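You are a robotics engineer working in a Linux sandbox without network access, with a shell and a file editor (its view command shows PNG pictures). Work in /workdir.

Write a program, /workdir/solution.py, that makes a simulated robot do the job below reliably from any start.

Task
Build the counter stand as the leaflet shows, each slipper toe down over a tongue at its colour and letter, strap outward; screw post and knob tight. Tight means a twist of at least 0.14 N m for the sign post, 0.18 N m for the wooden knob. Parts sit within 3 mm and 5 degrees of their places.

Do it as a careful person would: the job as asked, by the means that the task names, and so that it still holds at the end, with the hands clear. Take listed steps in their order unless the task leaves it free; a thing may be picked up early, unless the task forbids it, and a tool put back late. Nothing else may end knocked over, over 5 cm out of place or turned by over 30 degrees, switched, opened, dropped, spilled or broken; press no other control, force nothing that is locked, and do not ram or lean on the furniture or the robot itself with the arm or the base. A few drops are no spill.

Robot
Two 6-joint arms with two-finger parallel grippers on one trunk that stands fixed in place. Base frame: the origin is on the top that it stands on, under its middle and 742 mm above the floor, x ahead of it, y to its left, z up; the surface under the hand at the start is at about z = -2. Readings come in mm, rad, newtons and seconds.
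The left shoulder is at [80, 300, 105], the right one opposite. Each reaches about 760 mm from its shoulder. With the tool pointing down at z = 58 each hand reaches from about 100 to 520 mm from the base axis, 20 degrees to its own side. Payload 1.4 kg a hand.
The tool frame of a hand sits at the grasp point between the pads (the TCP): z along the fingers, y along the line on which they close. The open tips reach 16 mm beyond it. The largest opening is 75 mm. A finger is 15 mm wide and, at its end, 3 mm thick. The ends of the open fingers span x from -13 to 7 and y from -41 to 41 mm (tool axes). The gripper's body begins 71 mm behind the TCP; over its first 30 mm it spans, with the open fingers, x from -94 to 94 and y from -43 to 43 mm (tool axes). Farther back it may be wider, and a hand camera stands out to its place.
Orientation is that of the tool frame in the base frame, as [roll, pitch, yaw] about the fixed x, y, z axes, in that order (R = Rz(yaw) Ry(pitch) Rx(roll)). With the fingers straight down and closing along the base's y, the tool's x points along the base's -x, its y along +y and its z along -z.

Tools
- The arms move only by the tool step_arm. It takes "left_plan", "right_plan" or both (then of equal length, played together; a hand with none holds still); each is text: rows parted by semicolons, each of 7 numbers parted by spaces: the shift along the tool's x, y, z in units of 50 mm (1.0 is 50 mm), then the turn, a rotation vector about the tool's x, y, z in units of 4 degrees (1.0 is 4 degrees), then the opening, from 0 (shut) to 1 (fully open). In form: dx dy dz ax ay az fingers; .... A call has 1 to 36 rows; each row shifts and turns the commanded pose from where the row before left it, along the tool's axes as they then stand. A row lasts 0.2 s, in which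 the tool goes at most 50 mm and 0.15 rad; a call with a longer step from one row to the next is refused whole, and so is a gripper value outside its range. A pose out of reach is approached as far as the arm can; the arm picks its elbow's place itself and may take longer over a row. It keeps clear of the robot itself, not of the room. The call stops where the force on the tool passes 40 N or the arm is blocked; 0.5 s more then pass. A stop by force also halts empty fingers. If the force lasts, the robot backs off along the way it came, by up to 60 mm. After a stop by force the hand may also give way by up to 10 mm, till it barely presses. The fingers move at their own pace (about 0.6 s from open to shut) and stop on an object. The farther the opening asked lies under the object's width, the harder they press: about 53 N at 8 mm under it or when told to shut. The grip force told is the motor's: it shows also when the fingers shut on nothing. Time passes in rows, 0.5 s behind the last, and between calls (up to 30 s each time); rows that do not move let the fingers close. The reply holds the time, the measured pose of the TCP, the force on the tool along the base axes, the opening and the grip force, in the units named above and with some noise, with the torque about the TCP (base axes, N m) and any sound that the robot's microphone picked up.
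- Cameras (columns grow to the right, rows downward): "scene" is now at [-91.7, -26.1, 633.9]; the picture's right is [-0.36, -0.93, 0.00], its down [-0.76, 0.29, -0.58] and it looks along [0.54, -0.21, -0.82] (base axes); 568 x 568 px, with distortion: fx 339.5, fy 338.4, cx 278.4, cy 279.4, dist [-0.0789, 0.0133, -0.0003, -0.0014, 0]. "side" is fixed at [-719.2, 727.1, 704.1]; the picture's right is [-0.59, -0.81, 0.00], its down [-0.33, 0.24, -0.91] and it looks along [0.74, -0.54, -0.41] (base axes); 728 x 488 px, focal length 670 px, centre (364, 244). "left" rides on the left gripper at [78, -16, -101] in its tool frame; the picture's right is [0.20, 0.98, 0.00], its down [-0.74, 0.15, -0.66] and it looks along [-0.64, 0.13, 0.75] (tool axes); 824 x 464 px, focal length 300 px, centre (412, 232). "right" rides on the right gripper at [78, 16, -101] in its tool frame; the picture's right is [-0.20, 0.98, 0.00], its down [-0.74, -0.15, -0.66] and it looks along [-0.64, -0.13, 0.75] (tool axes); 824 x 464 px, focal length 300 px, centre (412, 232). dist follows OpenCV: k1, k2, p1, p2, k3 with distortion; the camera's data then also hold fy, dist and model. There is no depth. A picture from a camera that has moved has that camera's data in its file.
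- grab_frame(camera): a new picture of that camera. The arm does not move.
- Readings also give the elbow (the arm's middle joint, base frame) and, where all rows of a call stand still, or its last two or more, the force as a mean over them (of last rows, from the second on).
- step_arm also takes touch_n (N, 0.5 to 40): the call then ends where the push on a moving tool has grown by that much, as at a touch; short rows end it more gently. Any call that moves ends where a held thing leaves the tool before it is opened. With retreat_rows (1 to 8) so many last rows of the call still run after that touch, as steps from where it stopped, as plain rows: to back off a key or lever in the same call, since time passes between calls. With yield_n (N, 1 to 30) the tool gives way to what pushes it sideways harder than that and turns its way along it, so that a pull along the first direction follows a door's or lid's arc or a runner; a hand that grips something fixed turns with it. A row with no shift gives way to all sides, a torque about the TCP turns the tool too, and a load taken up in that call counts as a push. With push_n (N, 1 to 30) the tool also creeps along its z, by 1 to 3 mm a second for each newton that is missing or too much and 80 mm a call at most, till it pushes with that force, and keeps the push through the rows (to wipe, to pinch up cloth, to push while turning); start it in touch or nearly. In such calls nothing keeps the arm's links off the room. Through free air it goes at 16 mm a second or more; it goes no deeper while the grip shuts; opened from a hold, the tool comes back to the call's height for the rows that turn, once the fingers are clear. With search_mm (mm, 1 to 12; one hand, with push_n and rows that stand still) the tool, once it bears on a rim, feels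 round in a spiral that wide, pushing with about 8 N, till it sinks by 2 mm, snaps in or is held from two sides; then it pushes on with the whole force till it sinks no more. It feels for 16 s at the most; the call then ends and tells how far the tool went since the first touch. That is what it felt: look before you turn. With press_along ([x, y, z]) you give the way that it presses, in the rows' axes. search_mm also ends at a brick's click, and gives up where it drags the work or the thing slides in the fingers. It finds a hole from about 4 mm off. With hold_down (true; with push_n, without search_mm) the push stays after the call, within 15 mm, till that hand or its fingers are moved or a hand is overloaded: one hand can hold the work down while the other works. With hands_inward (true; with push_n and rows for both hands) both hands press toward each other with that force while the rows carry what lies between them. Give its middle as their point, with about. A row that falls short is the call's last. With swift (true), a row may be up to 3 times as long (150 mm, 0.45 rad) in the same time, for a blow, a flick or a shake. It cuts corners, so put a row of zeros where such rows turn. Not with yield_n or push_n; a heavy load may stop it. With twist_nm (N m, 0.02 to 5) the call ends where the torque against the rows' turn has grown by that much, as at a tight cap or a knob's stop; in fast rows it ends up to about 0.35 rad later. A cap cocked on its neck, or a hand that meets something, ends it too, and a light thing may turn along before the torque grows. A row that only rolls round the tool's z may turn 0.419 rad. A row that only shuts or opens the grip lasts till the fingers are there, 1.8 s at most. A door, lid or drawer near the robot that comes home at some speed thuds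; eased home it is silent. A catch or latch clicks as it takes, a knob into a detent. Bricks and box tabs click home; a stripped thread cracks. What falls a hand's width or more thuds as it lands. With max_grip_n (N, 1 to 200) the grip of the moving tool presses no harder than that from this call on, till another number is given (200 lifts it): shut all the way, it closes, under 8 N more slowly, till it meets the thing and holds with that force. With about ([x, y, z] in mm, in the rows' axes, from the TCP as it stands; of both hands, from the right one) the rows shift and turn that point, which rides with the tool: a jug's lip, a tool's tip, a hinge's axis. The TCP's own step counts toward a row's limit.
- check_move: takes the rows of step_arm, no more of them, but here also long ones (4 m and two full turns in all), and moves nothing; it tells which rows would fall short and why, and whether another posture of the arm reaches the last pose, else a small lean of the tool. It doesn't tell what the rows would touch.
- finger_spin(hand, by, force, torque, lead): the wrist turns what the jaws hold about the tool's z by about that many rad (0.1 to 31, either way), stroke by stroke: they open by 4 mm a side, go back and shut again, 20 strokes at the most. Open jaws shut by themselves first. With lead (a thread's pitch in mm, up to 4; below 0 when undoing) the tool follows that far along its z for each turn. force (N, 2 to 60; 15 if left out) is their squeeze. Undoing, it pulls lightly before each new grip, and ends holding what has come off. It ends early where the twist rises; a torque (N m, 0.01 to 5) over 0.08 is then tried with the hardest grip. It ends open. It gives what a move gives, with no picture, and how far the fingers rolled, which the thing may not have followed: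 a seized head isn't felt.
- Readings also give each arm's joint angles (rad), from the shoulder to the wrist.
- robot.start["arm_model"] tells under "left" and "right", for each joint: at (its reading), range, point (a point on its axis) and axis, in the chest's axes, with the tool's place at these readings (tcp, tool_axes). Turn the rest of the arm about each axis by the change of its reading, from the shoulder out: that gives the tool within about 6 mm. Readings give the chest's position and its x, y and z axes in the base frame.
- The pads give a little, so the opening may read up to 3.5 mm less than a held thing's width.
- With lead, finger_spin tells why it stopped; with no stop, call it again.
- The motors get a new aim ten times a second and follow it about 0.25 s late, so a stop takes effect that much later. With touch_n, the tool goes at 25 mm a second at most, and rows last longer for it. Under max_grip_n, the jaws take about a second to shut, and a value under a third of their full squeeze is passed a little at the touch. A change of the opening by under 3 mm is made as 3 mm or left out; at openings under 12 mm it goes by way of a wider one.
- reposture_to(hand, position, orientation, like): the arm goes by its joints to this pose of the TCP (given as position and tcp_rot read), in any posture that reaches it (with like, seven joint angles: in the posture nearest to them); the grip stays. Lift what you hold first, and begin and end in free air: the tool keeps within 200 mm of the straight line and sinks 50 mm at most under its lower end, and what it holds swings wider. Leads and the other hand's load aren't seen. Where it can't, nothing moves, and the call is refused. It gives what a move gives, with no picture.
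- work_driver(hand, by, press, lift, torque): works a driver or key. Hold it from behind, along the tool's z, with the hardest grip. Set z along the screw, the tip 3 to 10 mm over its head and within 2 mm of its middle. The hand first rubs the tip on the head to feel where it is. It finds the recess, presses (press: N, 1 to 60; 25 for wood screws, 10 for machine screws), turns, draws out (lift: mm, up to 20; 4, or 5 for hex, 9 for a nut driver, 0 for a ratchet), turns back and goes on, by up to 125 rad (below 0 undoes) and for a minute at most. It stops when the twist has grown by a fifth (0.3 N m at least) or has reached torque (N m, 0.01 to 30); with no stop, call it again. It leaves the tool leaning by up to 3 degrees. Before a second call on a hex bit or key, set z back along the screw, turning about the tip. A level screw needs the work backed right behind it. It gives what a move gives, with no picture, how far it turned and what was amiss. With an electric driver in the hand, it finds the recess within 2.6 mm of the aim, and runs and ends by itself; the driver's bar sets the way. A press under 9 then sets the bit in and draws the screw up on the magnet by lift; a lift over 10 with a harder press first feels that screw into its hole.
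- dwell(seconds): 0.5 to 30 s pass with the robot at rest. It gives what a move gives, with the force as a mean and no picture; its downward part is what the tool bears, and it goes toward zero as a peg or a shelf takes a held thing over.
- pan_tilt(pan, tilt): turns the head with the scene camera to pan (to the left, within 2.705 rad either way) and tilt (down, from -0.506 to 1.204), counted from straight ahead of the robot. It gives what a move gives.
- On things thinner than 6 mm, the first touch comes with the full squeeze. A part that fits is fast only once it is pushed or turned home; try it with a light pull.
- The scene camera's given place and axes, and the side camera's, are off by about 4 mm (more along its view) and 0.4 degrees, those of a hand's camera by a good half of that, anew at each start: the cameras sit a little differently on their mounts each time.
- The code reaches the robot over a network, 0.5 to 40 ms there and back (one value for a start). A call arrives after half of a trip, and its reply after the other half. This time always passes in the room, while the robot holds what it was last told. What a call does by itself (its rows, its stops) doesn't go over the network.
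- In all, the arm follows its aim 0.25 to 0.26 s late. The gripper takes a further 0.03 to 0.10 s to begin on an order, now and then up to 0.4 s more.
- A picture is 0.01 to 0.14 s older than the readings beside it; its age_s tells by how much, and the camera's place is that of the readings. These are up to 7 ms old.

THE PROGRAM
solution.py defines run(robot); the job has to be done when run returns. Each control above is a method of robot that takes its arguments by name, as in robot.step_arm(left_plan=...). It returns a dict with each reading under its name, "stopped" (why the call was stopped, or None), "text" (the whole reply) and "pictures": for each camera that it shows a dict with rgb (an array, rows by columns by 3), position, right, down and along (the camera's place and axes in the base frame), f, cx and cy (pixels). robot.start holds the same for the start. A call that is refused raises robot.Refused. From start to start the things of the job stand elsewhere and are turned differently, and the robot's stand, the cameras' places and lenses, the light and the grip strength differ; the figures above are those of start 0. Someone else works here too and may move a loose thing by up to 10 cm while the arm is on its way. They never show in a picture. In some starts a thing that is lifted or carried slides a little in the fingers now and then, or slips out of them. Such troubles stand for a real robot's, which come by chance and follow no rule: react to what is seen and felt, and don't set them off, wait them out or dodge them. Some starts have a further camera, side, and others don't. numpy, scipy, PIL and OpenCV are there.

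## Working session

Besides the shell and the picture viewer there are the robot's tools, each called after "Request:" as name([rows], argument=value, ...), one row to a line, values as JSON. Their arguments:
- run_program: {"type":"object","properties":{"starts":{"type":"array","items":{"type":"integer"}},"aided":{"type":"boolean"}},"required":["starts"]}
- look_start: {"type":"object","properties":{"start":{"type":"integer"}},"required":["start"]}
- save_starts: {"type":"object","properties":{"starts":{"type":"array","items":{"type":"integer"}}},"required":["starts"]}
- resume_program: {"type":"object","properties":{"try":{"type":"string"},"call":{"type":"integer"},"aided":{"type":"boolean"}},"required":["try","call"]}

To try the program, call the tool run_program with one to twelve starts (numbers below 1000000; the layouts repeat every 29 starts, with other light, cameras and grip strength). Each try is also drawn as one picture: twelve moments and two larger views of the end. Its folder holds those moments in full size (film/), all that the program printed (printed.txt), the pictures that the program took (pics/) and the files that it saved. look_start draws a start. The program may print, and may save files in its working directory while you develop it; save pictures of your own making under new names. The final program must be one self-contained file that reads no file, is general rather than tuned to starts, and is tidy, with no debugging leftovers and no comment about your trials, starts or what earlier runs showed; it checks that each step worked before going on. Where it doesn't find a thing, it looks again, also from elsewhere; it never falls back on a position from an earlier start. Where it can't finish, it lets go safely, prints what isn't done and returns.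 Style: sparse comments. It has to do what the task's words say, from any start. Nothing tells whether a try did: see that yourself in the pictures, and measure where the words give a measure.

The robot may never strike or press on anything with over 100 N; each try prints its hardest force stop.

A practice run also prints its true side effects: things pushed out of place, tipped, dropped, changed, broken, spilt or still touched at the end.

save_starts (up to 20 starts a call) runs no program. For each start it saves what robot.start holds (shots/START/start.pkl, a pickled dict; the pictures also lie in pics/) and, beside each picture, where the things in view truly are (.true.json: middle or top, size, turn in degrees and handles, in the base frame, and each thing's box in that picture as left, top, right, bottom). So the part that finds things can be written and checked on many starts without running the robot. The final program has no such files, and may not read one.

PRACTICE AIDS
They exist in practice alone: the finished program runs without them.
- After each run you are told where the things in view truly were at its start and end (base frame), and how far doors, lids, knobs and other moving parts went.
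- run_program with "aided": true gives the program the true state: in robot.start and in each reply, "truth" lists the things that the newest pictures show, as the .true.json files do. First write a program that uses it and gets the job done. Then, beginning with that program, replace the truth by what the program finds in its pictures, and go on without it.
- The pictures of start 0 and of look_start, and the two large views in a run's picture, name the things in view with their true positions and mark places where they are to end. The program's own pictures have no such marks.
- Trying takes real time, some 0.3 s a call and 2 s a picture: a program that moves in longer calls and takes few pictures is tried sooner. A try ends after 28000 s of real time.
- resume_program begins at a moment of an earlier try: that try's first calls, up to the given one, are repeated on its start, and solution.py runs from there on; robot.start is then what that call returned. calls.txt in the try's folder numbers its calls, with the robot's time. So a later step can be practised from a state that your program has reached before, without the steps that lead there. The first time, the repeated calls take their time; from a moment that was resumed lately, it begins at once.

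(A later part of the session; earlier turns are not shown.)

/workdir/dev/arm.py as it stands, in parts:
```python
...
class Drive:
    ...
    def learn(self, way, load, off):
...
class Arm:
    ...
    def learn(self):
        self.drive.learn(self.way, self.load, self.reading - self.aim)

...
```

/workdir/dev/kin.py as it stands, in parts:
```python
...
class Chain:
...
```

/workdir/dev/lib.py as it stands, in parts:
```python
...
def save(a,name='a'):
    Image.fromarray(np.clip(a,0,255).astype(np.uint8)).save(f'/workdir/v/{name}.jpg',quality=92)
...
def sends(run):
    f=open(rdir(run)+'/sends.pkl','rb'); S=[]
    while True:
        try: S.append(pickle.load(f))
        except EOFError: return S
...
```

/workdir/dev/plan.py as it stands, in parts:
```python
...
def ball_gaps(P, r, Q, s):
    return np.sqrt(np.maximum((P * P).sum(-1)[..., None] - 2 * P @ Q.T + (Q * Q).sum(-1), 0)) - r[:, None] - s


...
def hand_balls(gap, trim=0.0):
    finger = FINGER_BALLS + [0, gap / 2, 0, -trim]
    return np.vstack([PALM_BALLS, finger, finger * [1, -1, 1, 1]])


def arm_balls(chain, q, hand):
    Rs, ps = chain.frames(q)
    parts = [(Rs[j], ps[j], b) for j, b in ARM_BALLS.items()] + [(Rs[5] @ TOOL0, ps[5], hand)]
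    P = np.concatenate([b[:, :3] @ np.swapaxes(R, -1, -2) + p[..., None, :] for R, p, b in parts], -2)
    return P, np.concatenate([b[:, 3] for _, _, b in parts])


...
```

View /workdir/v/a.jpg

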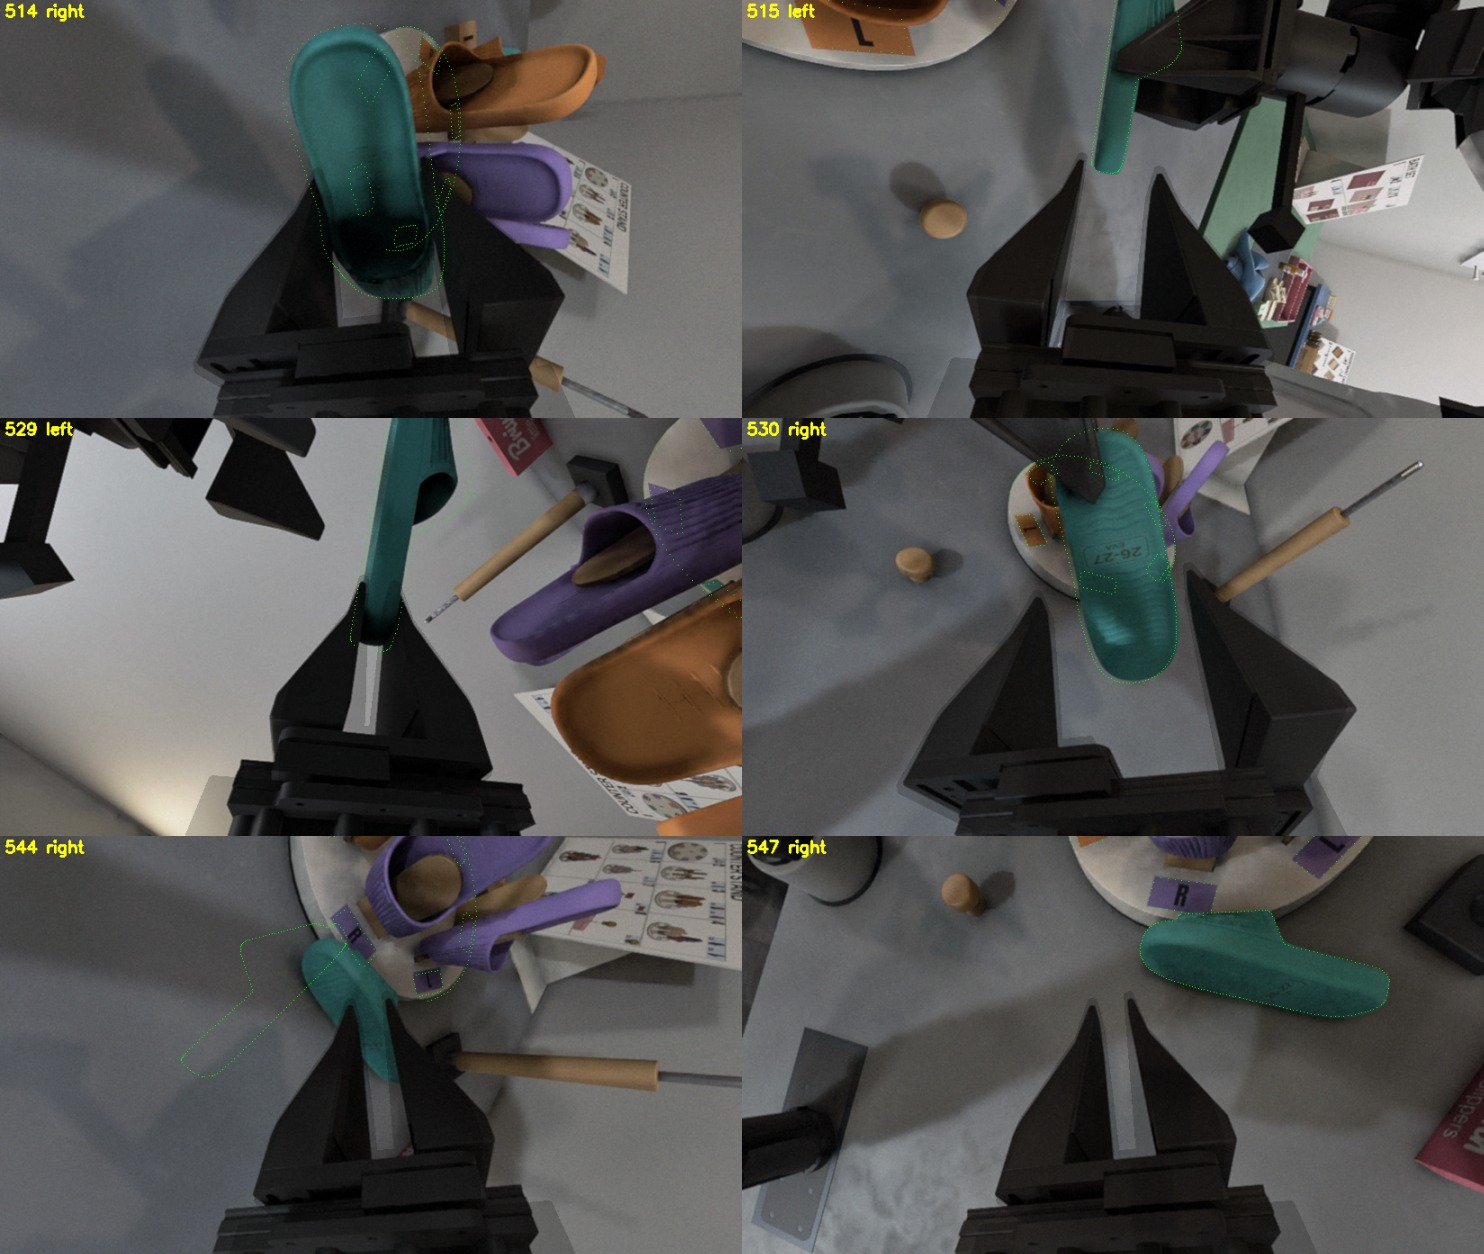

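```bash
cd /workdir/dev
cat > ../solution.py <<'EOF'
import numpy as np
from PIL import Image
def run(robot):
    ims=[]
    def j(h,o,n=1,**k):
        r=robot.step_arm(**{h+'_plan':';'.join(['0 0 0 0 0 0 %f'%(o/75)]*n)},**k)
        print(h,o,k,'t',r['time_s'],'L',r['left_finger_gap'],r['left_finger_force'],'R',r['right_finger_gap'],r['right_finger_force'],(r['stopped'] or '')[:50])
    def pic():
        ims.append(np.hstack([robot.grab_frame(camera=c)['pictures'][c]['rgb'] for c in ('left','right')]))
    for k in range(3): j('right',0,max_grip_n=5.5)
    pic()
    j('right',0,3,max_grip_n=9); j('right',0,3,max_grip_n=14); pic()
    j('left',0,3,max_grip_n=3); j('left',0,3,max_grip_n=1)
    j('left',19); j('left',23); j('left',34); pic()
    for f in (25,60,14,9,6,4): j('right',0,3,max_grip_n=f)
    Image.fromarray(np.vstack(ims)).save('x.jpg')
EOF
```

```text
(no output)
```

Request:
resume_program(try="022_start6", call=532)

```text
start 6: the program ran to its end; ended at 984 s after 22 calls; force stops 0; side effects: stand teal right is still touched; picture: runs/023_start6/film.png
truly, at the start (base frame, mm): stand base middle [376.0, 105.0, 20.0], turned -90.0 degrees; small orange right-foot slipper middle [366.0, -208.0, 24.0], turned 2.0 degrees; small orange left-foot slipper middle [490.0, 437.0, 24.0], turned -176.0 degrees; small purple right-foot slipper middle [194.0, 447.0, 24.0], turned 89.0 degrees; small purple left-foot slipper middle [509.0, -249.0, 24.0], turned -13.0 degrees; small teal right-foot slipper middle [90.0, -116.0, 24.0], turned -83.0 degrees; small teal left-foot slipper middle [350.0, 491.0, 24.0], turned 169.0 degrees; wooden tongue middle [283.0, 288.0, 66.0], turned -90.0 degrees; wooden tongue middle [317.0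, 287.0, 66.0], turned -90.0 degrees; wooden tongue middle [357.0, 287.0, 66.0], turned -90.0 degrees; wooden tongue middle [403.0, 287.0, 66.0], turned -90.0 degrees; wooden tongue middle [443.0, 287.0, 66.0], turned -90.0 degrees; wooden tongue middle [477.0, 286.0, 66.0], turned -90.0 degrees; stand sign middle [612.0, -95.0, 25.0], turned -109.0 degrees; sign post middle [581.0, 29.0, 139.0], turned -117.0 degrees; wooden knob middle [181.0, -25.0, 14.0], turned 99.0 degrees
truly, at the end (base frame, mm): stand base middle [376.0, 105.0, 20.0], turned -90.0 degrees; small orange right-foot slipper middle [306.0, 161.0, 107.0], turned 60.0 degrees; small orange left-foot slipper middle [298.0, 51.0, 106.0], turned 120.0 degrees; small purple right-foot slipper middle [367.0, 10.0, 105.0], turned 179.0 degrees; small purple left-foot slipper middle [458.0, 71.0, 107.0], turned -121.0 degrees; small teal right-foot slipper middle [352.0, -86.0, 164.0], turned 5.0 degrees; small teal left-foot slipper middle [350.0, 491.0, 24.0], turned 169.0 degrees; wooden tongue middle [377.0, 187.0, 67.0], turned 180.0 degrees; wooden tongue middle [375.0, 20.0, 67.0], turned 180.0 degrees; wooden tongue middle [449.0, 65.0, 67.0], turned -120.0 degrees; wooden tongue middle [447.0, 146.0, 67.0], turned -60.0 degrees; wooden tongue middle [305.0, 150.0, 68.0], turned -120.0 degrees; wooden tongue middle [303.0, 63.0, 67.0], turned -60.0 degrees; stand sign middle [612.0, -95.0, 25.0], turned -109.0 degrees; sign post middle [581.0, 29.0, 139.0], turned -117.0 degrees; wooden knob middle [181.0, -25.0, 14.0], turned 99.0 degrees
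right 0 {'max_grip_n': 5.5} t 967.3 L 13.8 8.0 R 59.7 8.2 
right 0 {'max_grip_n': 5.5} t 968.0 L 14.0 8.7 R 59.7 8.2 
right 0 {'max_grip_n': 5.5} t 968.7 L 14.0 8.7 R 59.7 7.8 
right 0 {'max_grip_n': 9} t 969.9 L 14.0 8.6 R 59.4 6.3 
right 0 {'max_grip_n': 14} t 971.2 L 15.4 6.3 R 54.8 5.0 
left 0 {'max_grip_n': 3} t 972.3 L 16.5 6.5 R 49.4 10.6 
left 0 {'max_grip_n': 1} t 973.5 L 17.3 6.4 R 47.5 8.3 
left 19 {} t 975.0 L 18.9 2.5 R 47.5 9.3 
left 23 {} t 976.3 L 23.0 0.0 R 47.5 9.1 
left 34 {} t 977.2 L 34.0 0.1 R 47.5 8.7 
right 0 {'max_grip_n': 25} t 978.4 L 34.0 0.1 R 42.4 22.0 
right 0 {'max_grip_n': 60} t 979.5 L 34.0 0.0 R 38.9 49.6 
right 0 {'max_grip_n': 14} t 980.6 L 34.0 0.0 R 43.2 16.9 
right 0 {'max_grip_n': 9} t 981.7 L 34.0 0.0 R 45.1 12.6 
right 0 {'max_grip_n': 6} t 982.8 L 34.0 0.1 R 47.0 10.3 
right 0 {'max_grip_n': 4} t 983.9 L 34.0 0.0 R 48.1 5.3
```

```bash
cd /workdir/dev
cat > q.py <<'EOF'
from lib import *
import re
for run in ('022_start16','022_start21'):
  for s in sends(run):
    if s['stop']=='out of reach':
        B=[]
        for n in ('left','right'):
            ch=Chain(n); j=eval(re.search(n+r'_joint angles: (\[.*\])',s['text']).group(1)); g=float(re.search(n+r'_finger_gap: (.*)',s['text']).group(1)); sd=ch.side
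            q=(np.delete(j,2)-[0,0,0,0,np.pi/2,0])*[sd,1,1,1,-sd,sd]; B.append(arm_balls(ch,q,hand_balls(g)))
        G=ball_gaps(*B[0],*B[1]); print(run,s['n'],G.min(),np.unravel_index(G.argmin(),G.shape)); print(G.min(1).round()); print(G.min(0).round())
EOF
python3 q.py
```

```text
022_start16 232 19.365557867218968 (np.int64(22), np.int64(14))
[311. 292. 277. 253. 226. 204. 183. 159. 143. 122. 104.  91.  84.  86.  85.  66.  49.  31.  64.  58.  59.  28.  19.  21.  97. 110. 125. 139. 156. 159.  68.  69.  69.
  68.  58.  55.  51.  48.  66.  69.  74.  46.  42.  37.  24.  58.  64.  65.  64.  63.  54.  50.  45.  41.  60.  62.  67.  38.  33.  34.  28.  49.]
[413. 394. 379. 367. 359. 353. 305. 275. 247. 214. 181. 148. 115.  72.  19.  75.  65.  57. 102.  82.  65.  79.  56.  33. 113. 125. 137. 150. 176. 166. 110. 107. 105.
 103.  99.  93.  87.  82.  96.  93.  91.  74.  63.  55.  49.  73. 112. 110. 108. 106. 102.  96.  91.  86. 101. 100. 101.  81.  72.  68.  65.  85.]
022_start21 257 19.620561061214417 (np.int64(14), np.int64(21))
[397. 376. 355. 337. 324. 311. 275. 253. 232. 201. 171. 141. 112.  70.  20.  82.  81.  79.  62.  92. 122.  74. 101. 129.  96.  92.  91.  90.  80. 103. 136. 134. 132.
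 130. 133. 130. 128. 127. 127. 126. 124. 124. 123. 124. 126. 125. 102.  98.  95.  92.  98.  94.  90.  87.  84.  77.  70.  80.  75.  73.  74.  70.]
[290. 262. 238. 219. 206. 200. 192. 173. 156. 132. 110.  91.  78.  78.  78.  81.  64.  44.  53.  65.  82.  20.  36.  57. 103. 114. 127. 139. 157. 164.  81.  83.  85.
  88.  72.  70.  69.  67.  87.  88.  85.  65.  60.  50.  43.  69.  81.  83.  85.  88.  72.  71.  69.  66.  86.  81.  76.  65.  53.  40.  30.  58.]
```

```bash
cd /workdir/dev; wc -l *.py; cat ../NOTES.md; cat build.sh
```

```text
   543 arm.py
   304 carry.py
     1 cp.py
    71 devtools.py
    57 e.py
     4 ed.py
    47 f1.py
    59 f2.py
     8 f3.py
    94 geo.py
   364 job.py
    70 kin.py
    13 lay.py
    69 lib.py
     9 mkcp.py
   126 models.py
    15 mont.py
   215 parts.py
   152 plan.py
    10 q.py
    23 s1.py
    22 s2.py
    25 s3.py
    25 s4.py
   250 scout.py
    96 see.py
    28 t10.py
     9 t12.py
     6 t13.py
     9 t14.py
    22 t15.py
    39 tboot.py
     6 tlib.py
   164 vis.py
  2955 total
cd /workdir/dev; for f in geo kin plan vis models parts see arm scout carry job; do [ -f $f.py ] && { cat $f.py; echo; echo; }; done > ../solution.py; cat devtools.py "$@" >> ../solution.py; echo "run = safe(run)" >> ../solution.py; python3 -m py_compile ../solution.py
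```

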